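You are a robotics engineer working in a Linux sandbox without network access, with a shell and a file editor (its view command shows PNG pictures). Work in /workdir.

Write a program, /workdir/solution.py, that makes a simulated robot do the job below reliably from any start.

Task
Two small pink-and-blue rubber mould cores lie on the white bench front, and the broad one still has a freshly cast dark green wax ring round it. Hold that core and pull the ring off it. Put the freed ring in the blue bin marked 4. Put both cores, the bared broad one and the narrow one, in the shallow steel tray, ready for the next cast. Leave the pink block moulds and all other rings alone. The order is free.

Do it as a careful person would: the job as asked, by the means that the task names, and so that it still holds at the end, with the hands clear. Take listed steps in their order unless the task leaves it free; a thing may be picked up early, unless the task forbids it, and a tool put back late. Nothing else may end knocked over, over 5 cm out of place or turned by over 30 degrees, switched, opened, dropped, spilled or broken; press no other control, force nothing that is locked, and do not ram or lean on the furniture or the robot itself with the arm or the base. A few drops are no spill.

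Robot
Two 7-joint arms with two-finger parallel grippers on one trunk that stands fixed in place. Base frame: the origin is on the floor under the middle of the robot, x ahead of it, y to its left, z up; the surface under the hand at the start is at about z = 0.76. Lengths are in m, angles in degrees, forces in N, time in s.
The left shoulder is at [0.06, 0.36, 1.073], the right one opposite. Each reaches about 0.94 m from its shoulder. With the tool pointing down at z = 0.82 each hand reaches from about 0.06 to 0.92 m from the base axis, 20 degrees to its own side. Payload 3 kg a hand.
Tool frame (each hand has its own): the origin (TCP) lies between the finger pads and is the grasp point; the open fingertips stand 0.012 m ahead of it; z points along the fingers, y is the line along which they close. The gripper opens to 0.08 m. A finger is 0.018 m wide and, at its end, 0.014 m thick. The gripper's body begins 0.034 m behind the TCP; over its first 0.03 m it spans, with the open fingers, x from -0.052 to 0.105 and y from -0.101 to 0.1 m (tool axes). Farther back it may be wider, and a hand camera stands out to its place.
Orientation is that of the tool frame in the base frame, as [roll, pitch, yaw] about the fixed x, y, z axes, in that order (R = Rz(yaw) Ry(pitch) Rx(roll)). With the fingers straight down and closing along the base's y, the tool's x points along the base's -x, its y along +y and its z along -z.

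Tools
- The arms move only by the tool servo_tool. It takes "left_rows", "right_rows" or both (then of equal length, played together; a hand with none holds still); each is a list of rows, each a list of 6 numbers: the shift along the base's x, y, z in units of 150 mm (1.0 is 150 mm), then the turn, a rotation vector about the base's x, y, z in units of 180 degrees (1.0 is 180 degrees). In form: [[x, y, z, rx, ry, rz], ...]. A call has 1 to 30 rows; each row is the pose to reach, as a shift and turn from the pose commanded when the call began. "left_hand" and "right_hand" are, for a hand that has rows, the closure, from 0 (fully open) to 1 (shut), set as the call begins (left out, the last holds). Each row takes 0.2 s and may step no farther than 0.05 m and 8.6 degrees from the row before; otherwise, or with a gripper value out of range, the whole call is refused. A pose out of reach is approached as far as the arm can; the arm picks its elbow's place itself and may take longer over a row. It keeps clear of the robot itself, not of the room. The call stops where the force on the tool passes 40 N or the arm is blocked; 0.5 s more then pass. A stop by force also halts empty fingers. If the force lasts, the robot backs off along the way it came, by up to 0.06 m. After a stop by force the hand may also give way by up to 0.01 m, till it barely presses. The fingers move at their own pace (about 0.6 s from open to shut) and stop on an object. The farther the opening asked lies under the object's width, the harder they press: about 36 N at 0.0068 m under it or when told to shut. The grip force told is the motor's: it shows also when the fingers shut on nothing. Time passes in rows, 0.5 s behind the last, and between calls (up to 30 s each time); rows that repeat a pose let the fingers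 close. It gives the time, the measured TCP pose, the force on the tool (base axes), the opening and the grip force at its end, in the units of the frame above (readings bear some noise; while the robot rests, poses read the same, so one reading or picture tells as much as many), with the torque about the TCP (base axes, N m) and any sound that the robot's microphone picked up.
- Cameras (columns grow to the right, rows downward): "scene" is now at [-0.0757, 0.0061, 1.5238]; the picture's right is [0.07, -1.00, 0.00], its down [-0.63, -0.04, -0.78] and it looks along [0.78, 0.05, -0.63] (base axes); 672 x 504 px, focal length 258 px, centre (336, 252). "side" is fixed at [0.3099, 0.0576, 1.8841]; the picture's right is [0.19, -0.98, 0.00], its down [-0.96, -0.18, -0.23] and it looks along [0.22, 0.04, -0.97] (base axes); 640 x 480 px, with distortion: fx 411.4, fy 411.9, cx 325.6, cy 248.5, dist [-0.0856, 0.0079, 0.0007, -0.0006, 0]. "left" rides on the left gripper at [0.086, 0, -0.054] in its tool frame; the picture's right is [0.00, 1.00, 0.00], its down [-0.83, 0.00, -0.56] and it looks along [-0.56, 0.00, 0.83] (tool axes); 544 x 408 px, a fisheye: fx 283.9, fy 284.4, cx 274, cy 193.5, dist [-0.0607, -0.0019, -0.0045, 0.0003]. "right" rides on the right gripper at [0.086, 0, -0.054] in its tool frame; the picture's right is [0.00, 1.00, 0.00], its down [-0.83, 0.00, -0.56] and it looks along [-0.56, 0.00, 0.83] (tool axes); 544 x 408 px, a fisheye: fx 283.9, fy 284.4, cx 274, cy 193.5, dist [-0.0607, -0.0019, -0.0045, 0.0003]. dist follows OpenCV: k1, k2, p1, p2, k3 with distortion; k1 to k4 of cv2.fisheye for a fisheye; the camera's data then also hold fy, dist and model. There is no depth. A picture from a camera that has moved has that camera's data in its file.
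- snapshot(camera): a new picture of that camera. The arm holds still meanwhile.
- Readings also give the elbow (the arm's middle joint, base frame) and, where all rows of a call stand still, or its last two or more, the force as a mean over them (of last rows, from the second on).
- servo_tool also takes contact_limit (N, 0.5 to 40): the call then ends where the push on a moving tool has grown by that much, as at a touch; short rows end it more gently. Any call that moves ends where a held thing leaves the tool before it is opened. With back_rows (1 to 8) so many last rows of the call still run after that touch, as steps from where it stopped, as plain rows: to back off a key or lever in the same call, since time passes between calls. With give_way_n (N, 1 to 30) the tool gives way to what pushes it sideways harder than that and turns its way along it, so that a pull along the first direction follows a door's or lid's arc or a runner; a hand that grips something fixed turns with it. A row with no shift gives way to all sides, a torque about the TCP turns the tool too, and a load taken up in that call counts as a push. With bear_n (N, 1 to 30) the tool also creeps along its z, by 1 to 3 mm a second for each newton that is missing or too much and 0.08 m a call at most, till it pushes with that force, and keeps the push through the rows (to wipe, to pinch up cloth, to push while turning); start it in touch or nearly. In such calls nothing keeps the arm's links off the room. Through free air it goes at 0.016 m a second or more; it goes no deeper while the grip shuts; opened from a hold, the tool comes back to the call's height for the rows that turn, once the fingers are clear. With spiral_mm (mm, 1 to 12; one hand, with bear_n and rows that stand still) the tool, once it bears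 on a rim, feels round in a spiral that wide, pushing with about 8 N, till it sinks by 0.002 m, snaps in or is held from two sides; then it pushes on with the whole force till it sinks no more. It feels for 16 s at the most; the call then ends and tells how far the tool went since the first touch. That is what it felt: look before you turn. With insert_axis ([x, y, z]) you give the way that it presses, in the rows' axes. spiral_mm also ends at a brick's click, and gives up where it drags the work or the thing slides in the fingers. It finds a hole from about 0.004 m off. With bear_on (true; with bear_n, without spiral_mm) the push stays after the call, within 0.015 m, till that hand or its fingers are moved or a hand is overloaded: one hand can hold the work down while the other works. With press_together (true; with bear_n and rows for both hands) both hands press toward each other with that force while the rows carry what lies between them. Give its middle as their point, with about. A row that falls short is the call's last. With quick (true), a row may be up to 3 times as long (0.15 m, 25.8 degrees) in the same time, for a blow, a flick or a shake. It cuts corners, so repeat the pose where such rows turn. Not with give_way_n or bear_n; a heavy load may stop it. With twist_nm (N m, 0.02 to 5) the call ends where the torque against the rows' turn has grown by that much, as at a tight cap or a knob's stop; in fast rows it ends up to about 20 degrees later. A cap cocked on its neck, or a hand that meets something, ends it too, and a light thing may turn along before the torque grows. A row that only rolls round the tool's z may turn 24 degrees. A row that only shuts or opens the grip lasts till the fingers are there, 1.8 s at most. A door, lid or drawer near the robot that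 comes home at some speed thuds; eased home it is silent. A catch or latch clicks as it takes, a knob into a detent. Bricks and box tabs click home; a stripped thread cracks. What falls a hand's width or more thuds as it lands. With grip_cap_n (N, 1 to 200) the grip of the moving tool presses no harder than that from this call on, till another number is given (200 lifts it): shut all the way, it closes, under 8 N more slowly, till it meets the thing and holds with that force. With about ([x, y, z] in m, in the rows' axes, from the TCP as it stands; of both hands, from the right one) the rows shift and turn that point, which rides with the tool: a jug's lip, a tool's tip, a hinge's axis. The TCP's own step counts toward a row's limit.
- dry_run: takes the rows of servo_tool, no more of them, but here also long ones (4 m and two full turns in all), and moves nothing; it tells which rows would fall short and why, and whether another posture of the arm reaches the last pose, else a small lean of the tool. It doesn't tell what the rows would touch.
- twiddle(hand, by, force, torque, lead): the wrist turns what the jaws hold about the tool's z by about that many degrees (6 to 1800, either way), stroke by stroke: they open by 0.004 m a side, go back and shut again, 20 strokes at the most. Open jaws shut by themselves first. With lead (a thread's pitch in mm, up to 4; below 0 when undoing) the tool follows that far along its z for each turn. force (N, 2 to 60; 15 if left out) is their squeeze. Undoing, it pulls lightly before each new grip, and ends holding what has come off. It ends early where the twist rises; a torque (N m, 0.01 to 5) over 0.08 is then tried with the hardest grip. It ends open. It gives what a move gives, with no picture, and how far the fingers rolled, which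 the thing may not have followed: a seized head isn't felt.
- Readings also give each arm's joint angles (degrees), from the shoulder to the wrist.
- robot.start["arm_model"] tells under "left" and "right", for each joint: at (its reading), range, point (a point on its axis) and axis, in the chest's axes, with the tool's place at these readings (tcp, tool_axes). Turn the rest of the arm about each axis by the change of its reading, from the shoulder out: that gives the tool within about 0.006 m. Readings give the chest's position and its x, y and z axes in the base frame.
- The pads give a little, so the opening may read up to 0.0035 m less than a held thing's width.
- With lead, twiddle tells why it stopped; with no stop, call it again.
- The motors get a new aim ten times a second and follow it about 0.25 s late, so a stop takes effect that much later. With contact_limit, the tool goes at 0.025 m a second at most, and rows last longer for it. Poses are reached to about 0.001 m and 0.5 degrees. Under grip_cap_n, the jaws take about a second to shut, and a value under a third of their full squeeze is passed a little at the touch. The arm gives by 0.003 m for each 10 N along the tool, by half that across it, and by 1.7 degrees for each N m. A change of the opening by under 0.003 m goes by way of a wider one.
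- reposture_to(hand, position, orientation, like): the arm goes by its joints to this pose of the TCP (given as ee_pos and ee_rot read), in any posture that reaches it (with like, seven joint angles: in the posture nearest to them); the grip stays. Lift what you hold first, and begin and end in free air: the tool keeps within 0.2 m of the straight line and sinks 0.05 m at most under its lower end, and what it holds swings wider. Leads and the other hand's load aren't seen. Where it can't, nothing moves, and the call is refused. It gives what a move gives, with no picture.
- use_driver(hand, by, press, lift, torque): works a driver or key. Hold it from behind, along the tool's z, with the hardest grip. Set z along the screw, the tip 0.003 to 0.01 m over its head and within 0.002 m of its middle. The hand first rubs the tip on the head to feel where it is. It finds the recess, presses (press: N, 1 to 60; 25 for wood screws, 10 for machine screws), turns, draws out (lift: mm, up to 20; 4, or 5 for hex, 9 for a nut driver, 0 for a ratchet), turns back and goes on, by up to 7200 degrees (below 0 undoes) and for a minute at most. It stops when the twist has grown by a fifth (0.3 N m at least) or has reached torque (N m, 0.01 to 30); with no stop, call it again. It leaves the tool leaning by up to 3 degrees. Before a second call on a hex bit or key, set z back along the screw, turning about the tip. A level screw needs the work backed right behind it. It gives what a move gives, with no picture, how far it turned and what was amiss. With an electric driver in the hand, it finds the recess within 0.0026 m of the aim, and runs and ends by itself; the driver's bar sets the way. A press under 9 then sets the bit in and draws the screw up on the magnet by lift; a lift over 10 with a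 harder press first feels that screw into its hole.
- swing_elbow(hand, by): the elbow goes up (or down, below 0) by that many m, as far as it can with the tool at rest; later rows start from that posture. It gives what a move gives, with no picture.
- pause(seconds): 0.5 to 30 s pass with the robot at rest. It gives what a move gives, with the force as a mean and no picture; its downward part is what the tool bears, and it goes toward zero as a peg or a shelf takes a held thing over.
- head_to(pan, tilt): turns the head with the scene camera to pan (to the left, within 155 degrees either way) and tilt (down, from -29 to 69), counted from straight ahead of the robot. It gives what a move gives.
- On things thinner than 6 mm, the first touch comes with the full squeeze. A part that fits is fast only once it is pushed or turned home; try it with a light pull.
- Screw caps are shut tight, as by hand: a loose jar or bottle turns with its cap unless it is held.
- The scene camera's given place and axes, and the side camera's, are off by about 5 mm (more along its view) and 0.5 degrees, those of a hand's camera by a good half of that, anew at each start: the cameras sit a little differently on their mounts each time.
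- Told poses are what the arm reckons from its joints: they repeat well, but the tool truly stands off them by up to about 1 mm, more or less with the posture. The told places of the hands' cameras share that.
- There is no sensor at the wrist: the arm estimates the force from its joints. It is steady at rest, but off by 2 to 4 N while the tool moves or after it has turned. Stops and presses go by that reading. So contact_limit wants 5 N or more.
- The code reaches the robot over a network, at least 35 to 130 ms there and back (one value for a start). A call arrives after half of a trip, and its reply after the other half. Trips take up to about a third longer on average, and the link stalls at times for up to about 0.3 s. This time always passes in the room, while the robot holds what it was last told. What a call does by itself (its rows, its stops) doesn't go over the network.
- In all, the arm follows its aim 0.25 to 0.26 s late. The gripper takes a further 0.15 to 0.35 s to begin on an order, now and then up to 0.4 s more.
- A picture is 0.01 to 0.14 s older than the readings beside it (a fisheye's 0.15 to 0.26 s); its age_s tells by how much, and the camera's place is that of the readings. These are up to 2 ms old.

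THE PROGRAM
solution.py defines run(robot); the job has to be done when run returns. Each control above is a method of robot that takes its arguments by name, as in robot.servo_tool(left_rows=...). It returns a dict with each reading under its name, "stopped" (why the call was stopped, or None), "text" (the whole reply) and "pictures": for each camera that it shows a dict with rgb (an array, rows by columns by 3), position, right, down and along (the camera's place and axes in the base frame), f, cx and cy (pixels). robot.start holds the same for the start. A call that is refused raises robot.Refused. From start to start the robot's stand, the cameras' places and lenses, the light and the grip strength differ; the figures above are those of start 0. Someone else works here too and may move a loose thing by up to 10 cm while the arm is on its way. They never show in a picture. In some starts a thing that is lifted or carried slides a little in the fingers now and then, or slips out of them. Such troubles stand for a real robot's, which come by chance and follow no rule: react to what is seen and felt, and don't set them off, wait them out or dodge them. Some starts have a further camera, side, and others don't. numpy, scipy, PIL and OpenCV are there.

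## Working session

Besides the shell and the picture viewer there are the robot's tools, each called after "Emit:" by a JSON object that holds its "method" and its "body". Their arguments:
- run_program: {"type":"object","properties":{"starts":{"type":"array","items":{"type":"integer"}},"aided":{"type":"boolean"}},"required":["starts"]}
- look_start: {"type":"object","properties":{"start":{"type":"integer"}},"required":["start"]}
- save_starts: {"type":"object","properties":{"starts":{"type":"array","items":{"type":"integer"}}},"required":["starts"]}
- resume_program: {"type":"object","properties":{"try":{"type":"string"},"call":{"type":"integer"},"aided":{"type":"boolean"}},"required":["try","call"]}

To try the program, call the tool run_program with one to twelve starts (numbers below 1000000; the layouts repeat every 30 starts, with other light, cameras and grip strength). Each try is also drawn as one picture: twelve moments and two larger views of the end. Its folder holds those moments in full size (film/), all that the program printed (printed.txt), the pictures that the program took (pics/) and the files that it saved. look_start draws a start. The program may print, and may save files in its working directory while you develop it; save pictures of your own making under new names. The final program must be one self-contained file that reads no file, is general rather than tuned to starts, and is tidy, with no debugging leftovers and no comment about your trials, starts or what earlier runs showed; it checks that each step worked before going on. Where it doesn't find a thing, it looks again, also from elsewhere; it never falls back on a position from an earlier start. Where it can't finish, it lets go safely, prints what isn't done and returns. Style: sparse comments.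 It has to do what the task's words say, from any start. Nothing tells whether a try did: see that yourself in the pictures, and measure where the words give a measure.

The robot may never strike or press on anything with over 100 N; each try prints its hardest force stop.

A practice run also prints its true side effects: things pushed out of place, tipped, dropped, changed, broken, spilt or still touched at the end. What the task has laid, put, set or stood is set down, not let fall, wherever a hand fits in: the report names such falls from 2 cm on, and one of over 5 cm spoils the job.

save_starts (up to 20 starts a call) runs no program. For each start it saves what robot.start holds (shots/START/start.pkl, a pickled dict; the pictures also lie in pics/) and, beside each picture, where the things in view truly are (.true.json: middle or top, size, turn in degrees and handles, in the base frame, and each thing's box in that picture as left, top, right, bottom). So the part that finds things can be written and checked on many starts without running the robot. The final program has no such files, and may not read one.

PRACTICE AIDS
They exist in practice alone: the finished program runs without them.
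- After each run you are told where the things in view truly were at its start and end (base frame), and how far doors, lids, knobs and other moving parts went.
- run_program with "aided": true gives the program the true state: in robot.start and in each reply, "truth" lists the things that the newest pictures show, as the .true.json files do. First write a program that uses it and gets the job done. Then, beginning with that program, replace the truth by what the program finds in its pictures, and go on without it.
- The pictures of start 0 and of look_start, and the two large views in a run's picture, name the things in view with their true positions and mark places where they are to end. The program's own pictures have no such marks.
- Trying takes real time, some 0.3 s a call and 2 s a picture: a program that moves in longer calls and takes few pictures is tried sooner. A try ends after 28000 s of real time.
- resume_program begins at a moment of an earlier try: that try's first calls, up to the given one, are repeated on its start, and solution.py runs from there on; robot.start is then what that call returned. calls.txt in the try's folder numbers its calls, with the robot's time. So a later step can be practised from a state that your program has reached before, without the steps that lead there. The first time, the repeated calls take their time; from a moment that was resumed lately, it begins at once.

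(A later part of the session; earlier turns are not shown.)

```bash
cd /workdir && ls && wc -l src/*.py dev.py && cat build.sh && cat src/g_job.py
```

```text
build.sh
dev.py
e1.py
e2.py
e3.py
e4.py
ed.py
geo.py
lib0.py
mont.py
pics
runs
shots
sm.py
solution.py
src
start0
t_bin.py
t_cal.py
t_col.py
t_fit.py
t_lab.py
t_pl.py
t_th.py
t_wax.py
tl.py
v
  169 src/a_base.py
   24 src/b_colour.py
  199 src/c_things.py
  189 src/d_places.py
  124 src/e_arms.py
   99 src/f_plans.py
  455 src/g_job.py
   51 dev.py
 1310 total
#!/bin/bash
cd /workdir
if [ "$1" = final ]; then cat src/*.py | grep -v '# dev$' > solution.py; else cat src/*.py $1 dev.py > solution.py; fi
python3 -c "import ast;ast.parse(open('solution.py').read())"; wc -l solution.py
# ---------------------------------------------------------------- the job

CARRY_Z = BENCH_Z + 0.125
LOOKOUTS = [np.array([x, y, BENCH_Z]) for x in (0.45, 0.33, 0.57) for y in (-0.05, 0.17, -0.25, 0.37)]
TRIES = 7


class Job:
    def __init__(self, robot):
        self.arms = Arms(robot)
        self.held = dict.fromkeys(SIDE)
        self.todo = ["cast", "narrow"]
        self.setbacks = dict.fromkeys(NAMES, 0)
        self.last_seen = dict.fromkeys(NAMES, LOOKOUTS[0])
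        self.tray = self.bin = self.contents = None
        self.active = "right"

    # -------- moving about

    def park(self, hand):
        home = np.array([0.33, 0.48 * SIDE[hand], 1.1])
        position, axes = self.arms.pose(hand)
        if np.linalg.norm(position - home) < 0.02:
            return
        raised = at_height(position, max(position[2], CARRY_Z))
        try:
            self.arms.move(hand, (raised, axes), (home, DOWN))
        except Trouble:
            self.arms.unwind(hand, home)
        if self.arms.wound_up(hand):
            self.arms.unwind(hand, home)

    def travel(self, hand, position, axes, **options):
        """Go to a pose by way of the carrying height. The other hand parks, unless it waits with the bared core."""
        other = self.held[OTHER[hand]]
        if other is None or other.kind != "broad":
            self.park(OTHER[hand])
        self.active = hand
        here, upright = self.arms.pose(hand)
        level = CARRY_Z if self.held[hand] else BENCH_Z + 0.09
        over = [(at_height(p, level), a) for p, a in ((here, upright), (position, axes)) if p[2] < level - 2 * MM]
        self.arms.move(hand, *over, (position, axes), **options)
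        self.check_holds()

    def look_from(self, hand, position, axes):
        opening = None if self.held[hand] else WIDE_OPEN
        self.travel(hand, within_reach(hand, position, axes), axes, opening=opening)
        view = self.arms.look(hand)
        self.check_holds()
        return view

    def look_down(self, hand, point, offset):
        position = at_height(point, max(point[2], BENCH_Z)) + offset
        if self.bin is not None:
            position[0] = min(position[0], self.bin.foot[0] - 0.18)
        return self.look_from(hand, position, DOWN)

    def hand_for(self, point):
        return self.active if SIDE[self.active] * point[1] > -0.2 else OTHER[self.active]

    def check_holds(self):
        for hand, thing in self.held.items():
            if thing is not None and self.arms.width(hand) < 1.2 * MM:
                self.held[hand] = None
                self.last_seen[thing.kind] = at_height(self.arms.pose(hand)[0], BENCH_Z)
                raise Trouble(f"the {NAMES[thing.kind]} slipped out of the {hand} hand")

    def refit_held(self, hand, views, kinds=None):
        """Look how the held thing now sits in the fingers."""
        position, axes = self.arms.pose(hand)
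        known = self.held[hand].out_of(position, axes)
        fingers = self.arms.fingers("left") + self.arms.fingers("right")
        patches = [Patch(view, known.position, hidden_by=fingers) for view in views]
        fits = []
        for kind in kinds or [known.kind]:
            seat = known.axes @ RING_SEAT * ((kind == "ring") - (known.kind == "ring"))
            guess = Thing(kind, known.position + seat - position, known.axes)
            swung = [guess.out_of(position, turn(axes[:, 1], angle)) for angle in range(-40, 41, 10)]
            fits.append(fit(swung[4], patches, PINCHED, (position, axes)))
            if fits[-1].match < 0.8:
                fits.append(fit(best_of(swung, patches, 2.5)[0], patches, 3 * PINCHED, (position, axes)))
        thing = best_of(fits, patches)[0]
        note('held', hand, tell(thing), '| in hand', tell(thing.into(position, axes)), [round(f.match, 2) for f in fits])  # dev
        if thing.match > 0.6:
            self.held[hand] = thing.into(position, axes)
        return thing

    # -------- finding things

    def survey(self):
        tilted, views = turn(Y, 10) @ DOWN, []
        for hand in ("left", "right"):
            pictures = []
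            for y in (0.19, 0.04):
                self.travel(hand, np.array([0.42, y * SIDE[hand], BENCH_Z + 0.15]), tilted, opening=WIDE_OPEN)
                pictures.append(self.arms.picture(hand))
            self.arms.mounts[hand] = camera_mount(pictures)
            note('mount', hand, self.arms.mounts[hand], *[camera_mount([p]) for p in pictures])  # dev
            views += [View(picture, tilted @ self.arms.mounts[hand]) for picture in pictures]
        for view in views:
            found = find_tray(view, view.origin + 0.1 * X, 0.16)
            if found is not None and found.score > 0.72:
                self.tray = found
                break
        self.find_bin("right")

    def find_bin(self, hand):
        forward = turn(Y, -25) @ DOWN
        for x, y in itertools.product((0.5, 0.55), (-0.02, 0.1, -0.12, 0.24)):
            first = self.look_from(hand, np.array([x, y, 1.06]), forward)
            for rough in labels_with(4, first):
                bearing = turn(Z, heading(rough - first.origin))
                views, found = [first], None
                for aside in (0.06, -0.04):
                    view = self.look_from(hand, at_height(rough + bearing @ (-0.31, aside, 0), 1.05), bearing @ forward)
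                    views.append(view)
                    for label in labels_with(4, view):
                        if apart(label, rough) < 0.08:
                            found = fit_bin(views, label)
                            note('bin', found.foot, heading(found.axes[:, 0]), found.score)  # dev
                if found is not None and found.score > 0.4:
                    views.append(self.look_into(hand, found))
                    found = refit_bin(views, found)
                    note('bin', found.foot, heading(found.axes[:, 0]), found.score, refit_bin(views[-1:], found).score)  # dev
                    if found.score > 0.45:
                        self.bin, self.contents = found, bin_contents(views[-1], found)
                        return
        raise Trouble("bin 4 was not found")

    def look_into(self, hand, found):
        return self.look_from(hand, found.at([-0.07, 0, 0.16]), found.axes @ turn(Y, -15) @ DOWN)

    def find_tray(self, hand):
        """Look at the tray from straight above it; gives that view."""
        known = [] if self.tray is None else [self.tray.foot]
        for place in known + sorted(LOOKOUTS, key=lambda p: apart(p, LOOKOUTS[1])):
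            if SIDE[hand] * place[1] < -0.36:
                continue
            for _ in range(3):
                view = self.look_down(hand, place, (0.01, 0, 0.14))
                found = find_tray(view, place, 0.16)
                if found is None or found.score < 0.6:
                    break
                if apart(found.foot, place) < 0.04 and found.score > 0.74:
                    self.tray = found
                    return view
                place = found.foot
        raise Trouble("the tray was not found")

    def inspect(self, hand, point, kind):
        """What lies at a point, from two close views; None if it is no such thing."""
        views, lines = [], []
        for aside in (0.04, -0.04):
            view = self.look_down(hand, at_height(point, BENCH_Z), (0.025, aside, 0.09))
            near = min(sightings(view, kind), key=lambda p: apart(p, point), default=None)
            views.append(view)
            if near is not None and apart(near, point) < 0.035:
                lines.append((view, near))
        if not lines:
            return None, views
        point, leeway = lines[0][1], LYING
        if len(lines) == 2:
            point, leeway = crossing([(v.origin, unit(p - v.origin)) for v, p in lines])[0], LYING_ANYWHERE
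        thing = identify([view for view, _ in lines], point, ["ring"] if kind == "ring" else CORES, leeway)
        note('inspect', len(lines), point, tell(thing))  # dev
        return thing if thing.match > 0.75 else None, views

    def search(self, kind):
        """Find a loose thing, first where it was last seen; gives it with the close views."""
        last, checked = self.last_seen[kind], []
        for place in [last] + sorted(LOOKOUTS, key=lambda p: apart(p, last)):
            view = self.look_down(self.hand_for(place), at_height(place, BENCH_Z), (-0.02, 0, 0.125))
            for point in sorted(sightings(view, kind), key=lambda p: apart(p, last)):
                if apart(point, place) > 0.2 or any(apart(point, p) < 0.02 for p in checked):
                    continue
                glance = identify([view], point, ["ring"] if kind == "ring" else CORES, LYING)
                note('glance', tell(glance))  # dev
                if glance.match < 0.3 or glance.match > 0.9 and (glance.kind == "narrow") != (kind == "narrow"):
                    continue
                checked.append(point)
                thing, views = self.inspect(self.hand_for(point), point, kind)
                if thing is not None:
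                    self.last_seen[thing.kind] = thing.position
                    if thing.kind == kind:
                        return thing, views
        self.setbacks[kind] += 2
        raise Trouble(f"the {NAMES[kind]} was not found")

    def floor_under(self, thing):
        if self.tray is not None and self.tray.margin(thing.position, TRAY_HALF) > 0:
            level = BENCH_Z + TRAY_FLOOR
        else:
            level = BENCH_Z
        return level if abs(thing.bottom() - level) < 6 * MM else thing.bottom()

    def obstacles(self, views, around):
        groups = [mould_points(views, around)]
        if self.tray is not None:
            rim = [(x, y) for t in np.linspace(-1, 1, 25) for s in (-1, 1) for x, y in ((s, t), (t, s))]
            groups.append(self.tray.at([(*(p * TRAY_HALF), TRAY_RIM) for p in np.array(rim)]))
        if self.bin is not None:
            walls = self.bin.at(bin_walls())
            groups.append(walls + (around[1] - self.bin.foot[1]) * Y)
        return np.vstack(groups)

    # -------- the steps

    def fetch(self, kind):
        thing, views = self.search(kind)
        floor, obstacles = self.floor_under(thing), self.obstacles(views, thing.position)
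        thing = fit(replace(thing, position=thing.position + (floor - thing.bottom()) * Z),
                    [Patch(view, thing.position) for view in views], LYING)
        if toppled(thing):
            self.tip_over(self.active, thing, obstacles)
            raise Trouble(f"the {NAMES[kind]} stood upright and was laid flat")
        for hand, position, axes, opening in grasps(thing, floor, obstacles, self.active):
            if self.arms.reaches(hand, (at_height(position, CARRY_Z), axes), (position, axes)):
                break
        else:
            raise Trouble(f"the {NAMES[kind]} is out of reach")
        for back in (0.075, 0.022):
            if back > 0.05:
                self.travel(hand, position - back * axes[:, 2], axes, opening=opening)
            else:
                self.arms.move(hand, (position - back * axes[:, 2], axes), step=0.015)
            again = fit(thing, [Patch(self.arms.look(hand), thing.position, hidden_by=self.arms.fingers(hand))], LYING)
            note('again', tell(again))  # dev
            if again.match < 0.7 or apart(again.position, thing.position) > 5 * MM or (again.axes * thing.axes).sum() < 2.95:
                raise Trouble(f"the {NAMES[kind]} is no longer where it was")
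            position, thing = position + at_height(again.position - thing.position, 0), again
        if self.arms.feel(hand, position, 2.5 * MM):
            if self.arms.pose(hand)[0][2] > position[2] + 4 * MM:
                raise Trouble(f"the fingers met something beside the {NAMES[kind]}")
            self.arms.shift(hand, 0.7 * MM * Z)
        self.arms.grip(hand, 0)
        held = thing.into(*self.arms.pose(hand))
        self.held[hand] = replace(held, position=held.position - held.at(GRIP_POINT[kind])[1] * Y)
        self.check_holds()
        self.arms.shift(hand, -0.03 * axes[:, 2], step=0.01)
        self.check_holds()
        if self.refit_held(hand, [self.arms.look(hand)]).match < 0.4:
            self.set_down(hand, position, axes, floor)
            raise Trouble(f"the {NAMES[kind]} was badly gripped")

    def tip_over(self, hand, thing, obstacles):
        """Nudge the top of an upright thing sideways with the shut fingers."""
        points = thing.points()
        top = points[points[:, 2].argmax()]
        position = at_height(top, top[2] + 3 * MM)
        across = unit(at_height(thing.axes[:, 0 if thing.kind == "ring" else 2], 0))
        axes = turn(Z, wrap(heading(across) - 90, 180)) @ DOWN
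        push = max((across, -across), key=lambda way: clearance(obstacles, position - 0.032 * way, axes, 0))
        self.travel(hand, position - 0.032 * push + 0.02 * Z, axes, opening=0)
        if not self.arms.feel(hand, position - 0.032 * push, 4 * MM):
            self.arms.feel(hand, position + 0.015 * push, 4 * MM)

    def set_down(self, hand, position, axes, floor):
        """Lower the held thing till it rests on a level, let go and rise."""
        self.travel(hand, at_height(position, floor + 0.06), axes)
        self.refit_held(hand, [self.arms.look(hand)])
        self.check_holds()
        thing = self.held[hand].out_of(np.zeros(3), axes)
        height = floor + max(-thing.bottom(), tip_drop(axes))
        if not self.arms.feel(hand, at_height(position, height + 7 * MM), 5 * MM):
            self.arms.feel(hand, at_height(position, height - 4 * MM), 1.2 * MM)
        self.check_holds()
        if self.arms.pose(hand)[0][2] > height + 9 * MM:
            raise Trouble(f"the {NAMES[thing.kind]} met something on the way down")
        self.let_go(hand)
        self.arms.shift(hand, 0.04 * Z, step=0.015)

    def let_go(self, hand):
        thing, self.held[hand] = self.held[hand].out_of(*self.arms.pose(hand)), None
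        self.last_seen[thing.kind] = thing.position
        self.arms.grip(hand, self.arms.width(hand) + RELEASE)

    def pull_ring(self, holder):
        puller, side = OTHER[holder], SIDE[holder]
        source = self.last_seen["cast"]
        meeting = np.array([np.clip(source[0] + 0.01, 0.4, 0.5), np.clip(source[1] + 0.04 * side, -0.14, 0.14),
                            BENCH_Z + 0.15])
        length = DOWN @ self.held[holder].axes[:, 0]
        pitch = np.degrees(np.arcsin(length[2])) * np.sign(length[0])
        self.travel(holder, at_height(self.arms.pose(holder)[0], meeting[2]), self.arms.pose(holder)[1])
        self.travel(holder, meeting, turn(X, -57 * side) @ turn(Y, np.clip(pitch, -12, 12)) @ DOWN)
        cast = self.held[holder].out_of(*self.arms.pose(holder))
        position, axes = sprue_grasp(cast, self.arms.pose(holder)[1])
        self.arms.move(puller, (position - 0.15 * axes[:, 2], axes), opening=30 * MM)
        for back in (0.06, 0.025, 0, 0, 0):
            self.arms.move(puller, (position - back * axes[:, 2], axes), step=0.01 + back / 3)
            cast = self.refit_held(holder, [self.arms.look(holder), self.arms.look(puller)])
            self.check_holds()
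            if cast.match < 0.65 or abs(self.held[holder].axes[0, 0]) < 0.75 or abs(self.held[holder].axes[1, 1]) < 0.9:
                break
            aimed, (position, axes) = position, sprue_grasp(cast, self.arms.pose(holder)[1])
            if back == 0 and np.linalg.norm(position - aimed) < 2.5 * MM:
                self.arms.move(puller, (position, axes))
                self.arms.grip(puller, 0)
                if not 1.5 * MM < self.arms.width(puller) < 8 * MM:
                    break
                return self.draw_off(holder, cast)
        self.arms.grip(puller, 30 * MM)
        self.arms.shift(puller, -0.08 * self.arms.pose(puller)[1][:, 2])
        self.set_down(holder, source, DOWN, BENCH_Z)
        raise Trouble("the sprue could not be taken; the core was laid down for a new grip")

    def draw_off(self, holder, cast):
        """Draw the pinched ring over the core's blue end and see what each hand then holds."""
        puller = OTHER[holder]
        position, axes = self.arms.pose(puller)
        ring = Thing("ring", cast.at(RING_SEAT), cast.axes).into(position, axes)
        clear = position + 0.024 * cast.axes[:, 0]
        for goal, step in ((clear, 3 * MM), (clear - 0.04 * axes[:, 2], 0.02)):
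            try:
                self.arms.move(puller, (goal, axes), step=step)
            except Trouble as trouble:
                print(trouble)
        view = self.arms.look(puller)
        self.last_seen["ring"] = self.last_seen["broad"] = at_height(cast.position, BENCH_Z)
        if self.arms.width(puller) > 1.2 * MM:
            self.held[puller] = ring
        if self.arms.width(holder) < 1.2 * MM:
            self.held[holder] = None
        if all(self.held.values()):
            self.held[holder] = replace(self.held[holder], kind="broad")
            self.refit_held(puller, [view])
        elif self.held[puller]:
            self.refit_held(puller, [view], ["ring", "cast"])
        elif self.held[holder]:
            self.refit_held(holder, [view], ["broad", "cast"])
        kinds = {thing.kind for thing in self.held.values() if thing}
        if kinds & {"ring", "broad"}:
            self.freed()
        self.arms.shift(holder, 0.06 * SIDE[holder] * Y)
        self.arms.unwind(puller, at_height(self.arms.pose(puller)[0] + 0.03 * SIDE[puller] * Y, BENCH_Z + 0.2))
        if self.held[puller] and "cast" in kinds:
            self.set_down(puller, self.last_seen["cast"], DOWN, BENCH_Z)
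        if "cast" in self.todo:
            raise Trouble("the ring did not come off")

    def freed(self):
        self.todo = ["ring", "broad"] + [kind for kind in self.todo if kind != "cast"]

    def bin_ring(self, hand):
        view = self.look_from(hand, self.bin.at([-0.17, 0, 0.115]), self.bin.axes @ turn(Y, -30) @ DOWN)
        again = refit_bin([view], self.bin)
        note('bin again', again.foot, heading(again.axes[:, 0]), again.score)  # dev
        if again.score < 0.3 or apart(again.foot, self.bin.foot) > 8 * MM:
            self.find_bin(hand)
            raise Trouble("bin 4 was no longer where it had been")
        self.refit_held(hand, [view])
        for position, axes, nudge in bin_places(self.bin, self.held[hand], self.arms.width(hand), self.contents):
            above = position + 0.04 * Z
            before = above - 0.07 * self.bin.axes[:, 0]
            if self.arms.reaches(hand, (before, axes), (above, axes), (position, axes)):
                break
        else:
            raise Trouble("bin 4 is out of reach")
        self.arms.move(hand, (before + 0.01 * Z, axes), step=0.02)
        try:
            touched = self.arms.feel(hand, above, 5 * MM) or self.arms.feel(hand, position + 6 * MM * Z, 4 * MM)
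            if not touched:
                self.arms.feel(hand, position - 2 * MM * Z, MM)
            if np.linalg.norm(self.arms.pose(hand)[0] - position) > 0.015:
                self.check_holds()
                raise Trouble("the hand met something in the bin")
            self.let_go(hand)
            self.arms.feel(hand, self.arms.pose(hand)[0] + nudge, 3 * MM)
        finally:
            here = self.arms.pose(hand)[0]
            self.arms.move(hand, (at_height(here, above[2]), axes), (before + 0.02 * Z, axes), step=0.015)
        if not self.ring_in_bin(hand):
            raise Trouble("the ring does not show in the bin")

    def ring_in_bin(self, hand):
        now = bin_contents(self.look_into(hand, self.bin), self.bin)
        new = [p for p in now if not len(self.contents) or np.linalg.norm(self.contents - p, axis=1).min() > 5 * MM]
        note('new wax', len(new), len(now), len(self.contents), np.mean(new, 0) if new else '')  # dev
        self.arms.move(hand, (self.bin.at([-0.22, 0, 0.17]), DOWN))
        if len(new) >= 12:
            self.todo.remove("ring")
        return "ring" not in self.todo

    def tray_core(self, hand):
        kind = self.held[hand].kind
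        view = self.find_tray(hand)
        taken = [p for p in sightings(view, kind) if self.tray.margin(p, TRAY_HALF) > 0]
        for position, axes in tray_places(self.tray, self.held[hand], taken, self.obstacles([view], self.tray.foot))[:12]:
            if self.arms.reaches(hand, (position, axes)):
                self.set_down(hand, position, axes, BENCH_Z + TRAY_FLOOR)
                self.todo.remove(kind)
                return self.check_tray(hand)
        raise Trouble("the tray is out of reach")

    def check_tray(self, hand):
        view = self.find_tray(hand)
        cores = [identify([view], p, CORES[1:], LYING) for p in sightings(view, "broad", BENCH_Z + TRAY_FLOOR)
                 if self.tray.margin(p, TRAY_HALF) > 0]
        note('in tray', *[tell(core) for core in cores])  # dev
        inside = [c.kind for c in cores if c.match > 0.6 and self.tray.margin(c.points(), TRAY_HALF) > 0]
        laid = [kind for kind in CORES[1:] if kind not in self.todo and (kind == "narrow" or "cast" not in self.todo)]
        if len(inside) < len(laid):
            self.todo += [kind for kind in laid if kind not in inside]
            raise Trouble("a core does not show in the tray")

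    # -------- the order of work

    def next_step(self):
        """The kind to work on and the call that does so; what is held comes first."""
        steps = {"ring": self.bin_ring, "broad": self.tray_core, "narrow": self.tray_core, "cast": self.pull_ring}
        in_hand = {thing.kind: hand for hand, thing in self.held.items() if thing}
        for kind, step in steps.items():
            if kind in in_hand and self.setbacks[kind] < TRIES:
                return kind, partial(step, in_hand[kind])
        for kind in reversed(steps):
            if kind in in_hand:
                return kind, partial(self.give_up, in_hand[kind])
        for kind in self.todo:
            if self.setbacks[kind] < TRIES:
                return kind, partial(self.fetch, kind)
        return None, None

    def give_up(self, hand):
        """Lay a thing that cannot be put away on the bench, where the broad core was taken from."""
        if self.setbacks[self.held[hand].kind] < TRIES + 3:
            self.set_down(hand, self.last_seen["cast"], DOWN, BENCH_Z)
        else:
            self.arms.feel(hand, at_height(self.arms.pose(hand)[0], BENCH_Z + TIP), 4 * MM)
            self.let_go(hand)

    def work(self):
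        self.survey()
        while True:
            kind, step = self.next_step()
            if step is None:
                return
            note('STEP', kind, step.func.__name__, *step.args)  # dev
            try:
                self.check_holds()
                step()
            except Trouble as trouble:
                print(f"Setback: {trouble}.")
                self.setbacks[kind] += 1


def run(robot):
    job = Job(robot)
    for step in (job.work, partial(job.park, "left"), partial(job.park, "right")):
        try:
            step()
        except Trouble as trouble:
            print(f"Stopped: {trouble}.")
    left = {"cast": "the ring is still on the broad core, and neither is put away", "ring": "the ring is not in bin 4",
            "broad": "the broad core is not in the tray", "narrow": "the narrow core is not in the tray"}
    print("Not done: " + "; ".join(left[kind] for kind in job.todo) + "." if job.todo else "Done.")
```

```bash
cd /workdir && cat src/a_base.py src/b_colour.py src/c_things.py
```

```text
"""Pull a wax ring off its mould core, put the ring in bin 4 and both cores in the steel tray."""
import itertools
from dataclasses import dataclass, replace
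from functools import cached_property, partial

import cv2
import numpy as np
from scipy import ndimage, optimize
from scipy.spatial.transform import Rotation

X, Y, Z = np.eye(3)
MM = 0.001
BENCH_Z = 0.76
SIDE = {"left": 1, "right": -1}
OTHER = {"left": "right", "right": "left"}


class Trouble(Exception):
    """A step did not work."""


# ---------------------------------------------------------------- geometry

def unit(v):
    v = np.asarray(v, float)
    return v / max(np.linalg.norm(v), 1e-12)


def turn(axis, degrees):
    return Rotation.from_rotvec(unit(axis) * np.radians(degrees)).as_matrix()


def frame(z, y):
    z = unit(z)
    y = unit(y - z * (y @ z))
    return np.column_stack([np.cross(y, z), y, z])


def heading(v):
    return float(np.degrees(np.arctan2(v[1], v[0])))


def wrap(degrees, period=360):
    return (degrees + period / 2) % period - period / 2


def at_height(p, z):
    return np.array([p[0], p[1], z])


def apart(p, q):
    return float(np.hypot(p[0] - q[0], p[1] - q[1]))


def polish(cost, start, steps, calls=400):
    start, steps = np.asarray(start, float), np.asarray(steps, float)
    simplex = np.vstack([np.zeros(len(start)), np.eye(len(start))])
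    found = optimize.minimize(lambda v: cost(start + v * steps), simplex[0], method="Nelder-Mead",
                              options=dict(initial_simplex=simplex, xatol=0.03, fatol=1e9, maxfev=calls))
    return start + found.x * steps, float(found.fun)


DOWN = frame(-Z, Y)
CAMERA_AT = np.array([0.086, 0.0, -0.054])


# ---------------------------------------------------------------- pictures

class View:
    """A picture with its camera model; mount is the camera's offset in the base frame."""

    def __init__(self, picture, mount=0.0):
        self.rgb = np.asarray(picture["rgb"], np.float32)
        self.origin = np.asarray(picture["position"], float) + mount
        self.axes = np.array([picture["right"], picture["down"], picture["along"]], float)
        self.focal = np.array([picture["f"], picture.get("fy", picture["f"])])
        self.centre = np.array([picture["cx"], picture["cy"]])
        self.lens = picture["dist"] if picture.get("model") == "fisheye" else None
        self.smooth = cv2.GaussianBlur(self.rgb, (0, 0), 0.8)
        self.gradients = {}

    @cached_property
    def balanced(self):
        """The picture with the colour cast of its grey parts taken out."""
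        pixels = self.smooth[::3, ::3].reshape(-1, 3)
        top, low = pixels.max(1), pixels.min(1)
        grey = pixels[(top < 245) & (low > 30) & (top - low < 0.25 * top)]
        if len(grey) < 50:
            return self.smooth
        return self.smooth / np.median(grey / grey.mean(1, keepdims=True), 0)

    @cached_property
    def colours(self):
        """How pink, blue and wax green each pixel is, from 0 to 1."""
        r, g, b = np.moveaxis(self.balanced, 2, 0)
        pink = ramp(excess(r, g), 0.09, 0.19) * ramp(excess(b, g), -0.02, 0.04)
        blue = ramp(excess(b, r), 0.12, 0.30) * ramp(excess(b, g), 0.02, 0.08)
        wax = ramp(excess(g, b), 0.05, 0.13) * ramp(excess(g, r), -0.05, -0.01) * ramp(excess(g, r), 0.2, 0.12)
        return np.dstack([pink, blue, wax]).astype(np.float32)

    def slopes(self, blur):
        if blur not in self.gradients:
            tone = cv2.GaussianBlur(np.log(self.rgb.mean(2) + 20), (0, 0), blur)
            self.gradients[blur] = np.dstack(np.gradient(tone)[::-1]) * np.float32(blur)
        return self.gradients[blur]

    def stretch(self, angle):
        k, s = self.lens, angle * angle
        return 1 + s * (k[0] + s * (k[1] + s * (k[2] + s * k[3])))

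    def project(self, points):
        q = (np.asarray(points) - self.origin) @ self.axes.T
        if self.lens is None:
            return self.centre + self.focal * q[..., :2] / np.maximum(q[..., 2:], 1e-3)
        radius = np.hypot(q[..., 0], q[..., 1]) + 1e-12
        angle = np.minimum(np.arctan2(radius, q[..., 2]), 1.5)
        return self.centre + self.focal * q[..., :2] * (angle * self.stretch(angle) / radius)[..., None]

    def rays(self, pixels):
        q = (np.asarray(pixels, float) - self.centre) / self.focal
        radius = np.linalg.norm(q, axis=-1, keepdims=True) + 1e-12
        angle = np.arctan(radius)
        for _ in range(0 if self.lens is None else 12):
            angle = np.minimum(radius / self.stretch(angle), 1.5)
        return np.concatenate([q / radius * np.sin(angle), np.cos(angle)], -1) @ self.axes

    def on_plane(self, pixels, level, normal=Z):
        rays = self.rays(pixels)
        slope = rays @ normal
        reach = (level - self.origin @ normal) / np.where(np.abs(slope) < 1e-6, 1e-6, slope)
        return self.origin + rays * np.where(reach > 0, reach, 50.0)[..., None]

    def sample(self, image, points, outside=0.0):
        pixels = self.project(points).astype(np.float32)
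        flat = pixels.reshape(-1, 2)
        padded = np.pad(flat, ((0, -len(flat) % 512), (0, 0))).reshape(-1, 512, 2)
        values = cv2.remap(image, padded, None, cv2.INTER_LINEAR, borderValue=(outside,) * 4)
        values = values.reshape((-1,) + image.shape[2:])[:len(flat)]
        return values.reshape(pixels.shape[:-1] + image.shape[2:])

    def scale(self, point):
        """Metres per pixel at a point."""
        return float(np.linalg.norm(point - self.origin) / self.focal[0])


def crossing(lines):
    """The point nearest to lines given as (origin, direction), and its largest distance from them."""
    across = [np.eye(3) - np.outer(d, d) for _, d in lines]
    point = np.linalg.lstsq(sum(across), sum(a @ o for a, (o, _) in zip(across, lines)), rcond=None)[0]
    return point, max(np.linalg.norm(a @ (point - o)) for a, (o, _) in zip(across, lines))


def blobs(mask, least):
    """The pixels (column, row) of each connected patch of a mask."""
    labels, _ = ndimage.label(mask, np.ones((3, 3)))
    for number, box in enumerate(ndimage.find_objects(labels), 1):
        rows, columns = np.nonzero(labels[box] == number)
        if len(rows) >= least:
            yield np.column_stack([columns + box[1].start, rows + box[0].start])


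def ramp(value, low, high):
    return np.clip((value - low) / (high - low), 0, 1)


def excess(a, b):
    return (a - b) / (a + b + 12)


def camera_mount(pictures):
    """How far a hand camera sits off its told place (tool axes), from the edges of the open finger pads."""
    nominal = dict(position=CAMERA_AT, right=Y, down=[-0.8268, 0, -0.5625], along=[-0.5625, 0, 0.8268])
    views = [View({**picture, **nominal}) for picture in pictures]
    dark, light = [], []
    for side, t in itertools.product((-1, 1), np.linspace(0, 1, 8)):
        for edge, out in (([10.7, side * 48.4, 5.9 - 12 * t], side * 0.6 * Y),
                          ([10.7, side * (40 + 7 * t), 7.9], 0.8 * Z)):
            dark.append((edge - out) * MM)
            light.append((edge + out) * MM)

    def contrast(offsets):
        offsets = np.atleast_2d(offsets)[:, None]
        total = 0
        for view in views:
            grey = np.sqrt(view.smooth.mean(2))
            pad = view.sample(grey, dark - offsets)
            total += np.sqrt(np.maximum(view.sample(grey, light - offsets) - pad, 0)).mean(1) - 0.3 * pad.std(1)
        return total

    grid = np.array(list(itertools.product(np.arange(-9, 9.1, 0.9) * MM, repeat=3)))
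    return polish(lambda offset: -contrast(offset)[0], grid[np.argmax(contrast(grid))], [0.5 * MM] * 3)[0]


# ---------------------------------------------------------------- the cores and the ring
# A core's x runs from its pink end to its blue end, and y along the ring's sprue.

PINK, BLUE, WAX, PLAIN = (255, 0, 0), (0, 255, 0), (0, 0, 255), (0, 0, 0)
RING_SEAT = 10 * MM * X


def section(x, wide, thick, bevel):
    return [(x, i * y, k * z) for i in (-1, 1) for k in (-1, 1)
            for y, z in ((wide, thick - bevel), (wide - bevel, thick))]


def piece(colour, *sections):
    return colour, np.array([point for s in sections for point in section(*s)]) * MM


def ring_pieces():
    def cut(angle):
        signet = (1 - np.cos(angle)) / 2
        half, outer = 1.7 + 2.6 * signet ** 3, 11 + 2.3 * min(1, 1.5 * signet ** 6)
        return [(x, r * np.cos(angle), r * np.sin(angle)) for x in (-half, half) for r in (9.5, outer)]

    angles = np.linspace(0, 2 * np.pi, 13)
    band = [cut(a) + cut(b) for a, b in zip(angles, angles[1:])]
    sprue = [[(x, y, z) for y in ends for _, x, z in section(0, r, r, 0.55 * r)]
             for ends, r in (((11, 24), 1.0), ((24, 36.5), 1.0), ((36.5, 40), 1.8))]
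    return [(WAX, np.array(points) * MM) for points in band + sprue]


SHAPES = {
    "ring": ring_pieces(),
    "broad": [piece(PINK, (-16, 5.3, 5.3, 0.5), (-11.2, 5.3, 5.3, 0.5)),
              piece(PINK, (-11.2, 7, 4.9, 1), (-4.1, 8.4, 5.4, 1)),
              piece(PLAIN, (-4.1, 8.4, 5.4, 1), (-1.2, 8.4, 5.4, 1)),
              piece(BLUE, (-1.2, 8.4, 5.4, 1.5), (4, 8.6, 5.2, 2)),
              piece(BLUE, (4, 8.6, 5.2, 2), (14, 8.6, 5.2, 2), (16, 7.6, 4.2, 2))],
    "narrow": [piece(PINK, (-16, 4.8, 4.9, 0.5), (-10.4, 4.8, 4.9, 0.5)),
               piece(PINK, (-10.4, 7, 5.6, 1), (1.3, 7, 5.6, 1)),
               piece(PLAIN, (1.3, 7, 5.6, 1), (5.8, 7, 5.6, 1)),
               piece(BLUE, (5.8, 5.2, 4.4, 1.5), (9, 4.8, 4.4, 1.5), (16, 1.2, 1.2, 0.5))],
}
SHAPES["cast"] = SHAPES["broad"] + [(colour, points + RING_SEAT) for colour, points in SHAPES["ring"]]
ON_END = [turn(Y, 90), turn(Y, -90)]
RESTS = {
    "ring": [turn(Y, 90), turn(X, -12), turn(X, 90)],
    "broad": [np.eye(3), turn(X, 90)] + ON_END,
    "narrow": [np.eye(3), turn(X, 90), turn(Y, -90)],
    "cast": [turn(Y, -16) @ turn(X, roll) for roll in (0, 180, 90)] + ON_END,
}
MIDDLE = {"ring": 4 * MM * Y, "cast": 2 * MM * (X + Y), "broad": MM * X, "narrow": -3 * MM * X}
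CORES = ("cast", "broad", "narrow")
NAMES = {"ring": "wax ring", "broad": "broad core", "narrow": "narrow core", "cast": "core with the ring"}

# How far a first guess may be off: three shifts in mm, three turns in degrees.
LYING = np.array([20, 20, 0.5, 2, 2, 40])
LYING_ANYWHERE = np.array([20, 20, 10, 8, 8, 40])
PINCHED = np.array([2.5, 1, 2.5, 5, 6, 2])


@dataclass(eq=False)
class Thing:
    kind: str
    position: np.ndarray
    axes: np.ndarray
    match: float = 0.0

    def pieces(self):
        return [(colour, self.position + points @ self.axes.T) for colour, points in SHAPES[self.kind]]

    def points(self):
        return np.vstack([points for _, points in self.pieces()])

    def bottom(self):
        return float(self.points()[:, 2].min())

    def at(self, local):
        return self.position + self.axes @ local

    def out_of(self, position, axes):
        """From a frame's coordinates into those that the frame is given in."""
        return replace(self, position=position + axes @ self.position, axes=axes @ self.axes)

    def into(self, position, axes):
        return self.out_of(-axes.T @ position, axes.T)


def bulky(view, scale):
    """Where a view shows pink or blue far too large for a core: moulds and bins."""
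    mask = np.zeros(view.colours.shape, np.uint8)
    for channel in (0, 1):
        solid = ndimage.binary_opening(view.colours[..., channel] > 0.3, np.ones((3, 3)))
        for pixels in blobs(solid, 800 * (MM / scale) ** 2):
            mask[pixels[:, 1], pixels[:, 0], channel] = 1
    return cv2.dilate(mask, np.ones((5, 5), np.uint8)).astype(np.float32)


class Patch:
    """The colours of a view round a point, to be compared with drawings of a thing."""

    def __init__(self, view, point, reach=48 * MM, hidden_by=()):
        self.view, self.hidden_by = view, list(hidden_by)
        scale = view.scale(point)
        self.zoom = min(1.0, scale / (0.75 * MM))
        self.size = int(2 * reach / scale * self.zoom) + 2
        self.corner = view.project(point) - reach / scale
        warp = np.column_stack([np.eye(2), -self.corner]) * self.zoom
        self.weight = cv2.warpAffine(1 - bulky(view, scale), warp, (self.size,) * 2)
        self.seen = cv2.warpAffine(view.colours, warp, (self.size,) * 2) * self.weight

    def draw(self, thing):
        pieces = thing.pieces() + self.hidden_by
        points = np.vstack([p for _, p in pieces])
        ends = np.cumsum([0] + [len(p) for _, p in pieces])
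        pixels = (((self.view.project(points) - self.corner) * self.zoom * 3 + 1) * 16).astype(np.int32)
        depths = np.add.reduceat(np.linalg.norm(points - self.view.origin, axis=1), ends[:-1]) / np.diff(ends)
        sheet = np.zeros((3 * self.size, 3 * self.size, 3), np.uint8)
        for i in np.argsort(-depths):
            cv2.fillConvexPoly(sheet, cv2.convexHull(pixels[ends[i]:ends[i + 1]]), pieces[i][0], cv2.LINE_8, 4)
        return cv2.blur(sheet, (3, 3))[1::3, 1::3] * self.weight / 255

    def misfit(self, thing, blur):
        return cv2.GaussianBlur(self.draw(thing) - self.seen, (0, 0), blur)[::2, ::2].ravel()

    def overlap(self, thing):
        """What the drawing and the picture have in common on and near the thing, and what they could have."""
        drawn, seen = (cv2.GaussianBlur(image, (0, 0), 1.2) for image in (self.draw(thing), self.seen))
        near = cv2.dilate((drawn.max(2) > 0.1).astype(np.uint8), np.ones((11, 11), np.uint8)) > 0
        return np.array([2 * (drawn * seen).sum(), (drawn ** 2).sum() + (seen[near] ** 2).sum() + 1])


def fit(guess, patches, leeway, about=None, blurs=(3, 3, 2, 1.5, 1, 1)):
    """The pose near a guess that agrees best with the pictures; about is the frame in which the leeway counts."""
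    pivot, basis = about or (guess.position, np.eye(3))
    local = guess.into(pivot, basis)

    def posed(x):
        return local.out_of(pivot + basis @ x[:3] * MM, basis @ Rotation.from_rotvec(np.radians(x[3:])).as_matrix())

    def misfit(x, blur):
        return np.concatenate([patch.misfit(posed(x), blur) for patch in patches] + [x / leeway / blur])

    x = np.zeros(6)
    for blur in blurs:
        steps = np.diag([0.5, 0.5, 0.5, 2, 2, 2]) * blur
        here = misfit(x, blur)
        slopes = np.array([(misfit(x + step, blur) - misfit(x - step, blur)) / 2 for step in steps])
        change = -steps @ np.linalg.solve(slopes @ slopes.T + 0.01 * np.eye(6), slopes @ here)
        x = min((x + share * change for share in (0, 0.5, 1, 2)), key=lambda v: (misfit(v, blur) ** 2).sum())
    common, possible = sum(patch.overlap(posed(x)) for patch in patches)
    return replace(posed(x), match=float(common / possible))


def best_of(things, patches, blur=1.2):
    return sorted(things, key=lambda thing: sum((patch.misfit(thing, blur) ** 2).sum() for patch in patches))


def identify(views, point, kinds, leeway):
    """Which of the kinds lies at a point, and how."""
    patches = [Patch(view, point) for view in views]

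    def guesses(kind):
        rounds = ([turn(Z, yaw) @ rest for yaw in range(0, 360, 15)] for rest in RESTS[kind])
        return best_of([best_of([Thing(kind, point - axes @ MIDDLE[kind], axes) for axes in turns], patches, 2.5)[0]
                        for turns in rounds], patches, 2.5)

    point = fit(guesses(kinds[0])[0], patches, leeway, blurs=(3, 2)).at(MIDDLE[kinds[0]])
    fits = [fit(guess, patches, leeway, blurs=(3, 2, 1)) for kind in kinds for guess in guesses(kind)[:2]]
    return fit(best_of(fits, patches)[0], patches, leeway / 2, blurs=(1, 1))


def sightings(view, kind, level=BENCH_Z):
    """Points just over a level where a view shows a small patch in the colours of that kind."""
    scale = (view.origin[2] - level) / view.focal[0] * 1.15
    small = view.colours * (1 - bulky(view, scale)) > 0.4
    mask = small[..., 2] if kind == "ring" else small[..., :2].any(2)
    gap = np.ones((int(5 * MM / scale) + 2,) * 2, np.uint8)
    for pixels in blobs(cv2.dilate(mask.astype(np.uint8), gap), 1):
        pink, blue, _ = (view.colours[pixels[:, 1], pixels[:, 0]] > 0.3).sum(0)
        fitting = blue < 0.2 * len(pixels) if kind == "ring" else min(pink, blue) >= 2
        pixels = pixels[mask[pixels[:, 1], pixels[:, 0]]]
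        point = view.on_plane(pixels.mean(0), level + 6 * MM)
        area = len(pixels) * (view.scale(point) / MM) ** 2
        if fitting and 35 < area < 1100 and view.scale(point) < 1.5 * MM:
            yield point


def mould_points(views, around):
    """Points that fill the pink moulds near a place: the columns that show pink from the bench upward."""
    steps = np.arange(-0.15, 0.15, 5 * MM)
    grid = np.stack(np.meshgrid(around[0] + steps, around[1] + steps, BENCH_Z + np.arange(6, 61, 6) * MM), -1)
    shown = []
    for view in views:
        pink = cv2.erode(bulky(view, view.scale(around))[..., 0], np.ones((3, 3), np.uint8))
        solid = ndimage.binary_fill_holes(cv2.morphologyEx(pink, cv2.MORPH_CLOSE, np.ones((9, 9), np.uint8)))
        shown.append(view.sample(solid.astype(np.float32) * 2 - 1, grid))
    filled = (np.min(shown, 0) > -0.5) & (np.max(shown, 0) > 0.5)
    return grid[np.logical_and.accumulate(filled, 2)]
```

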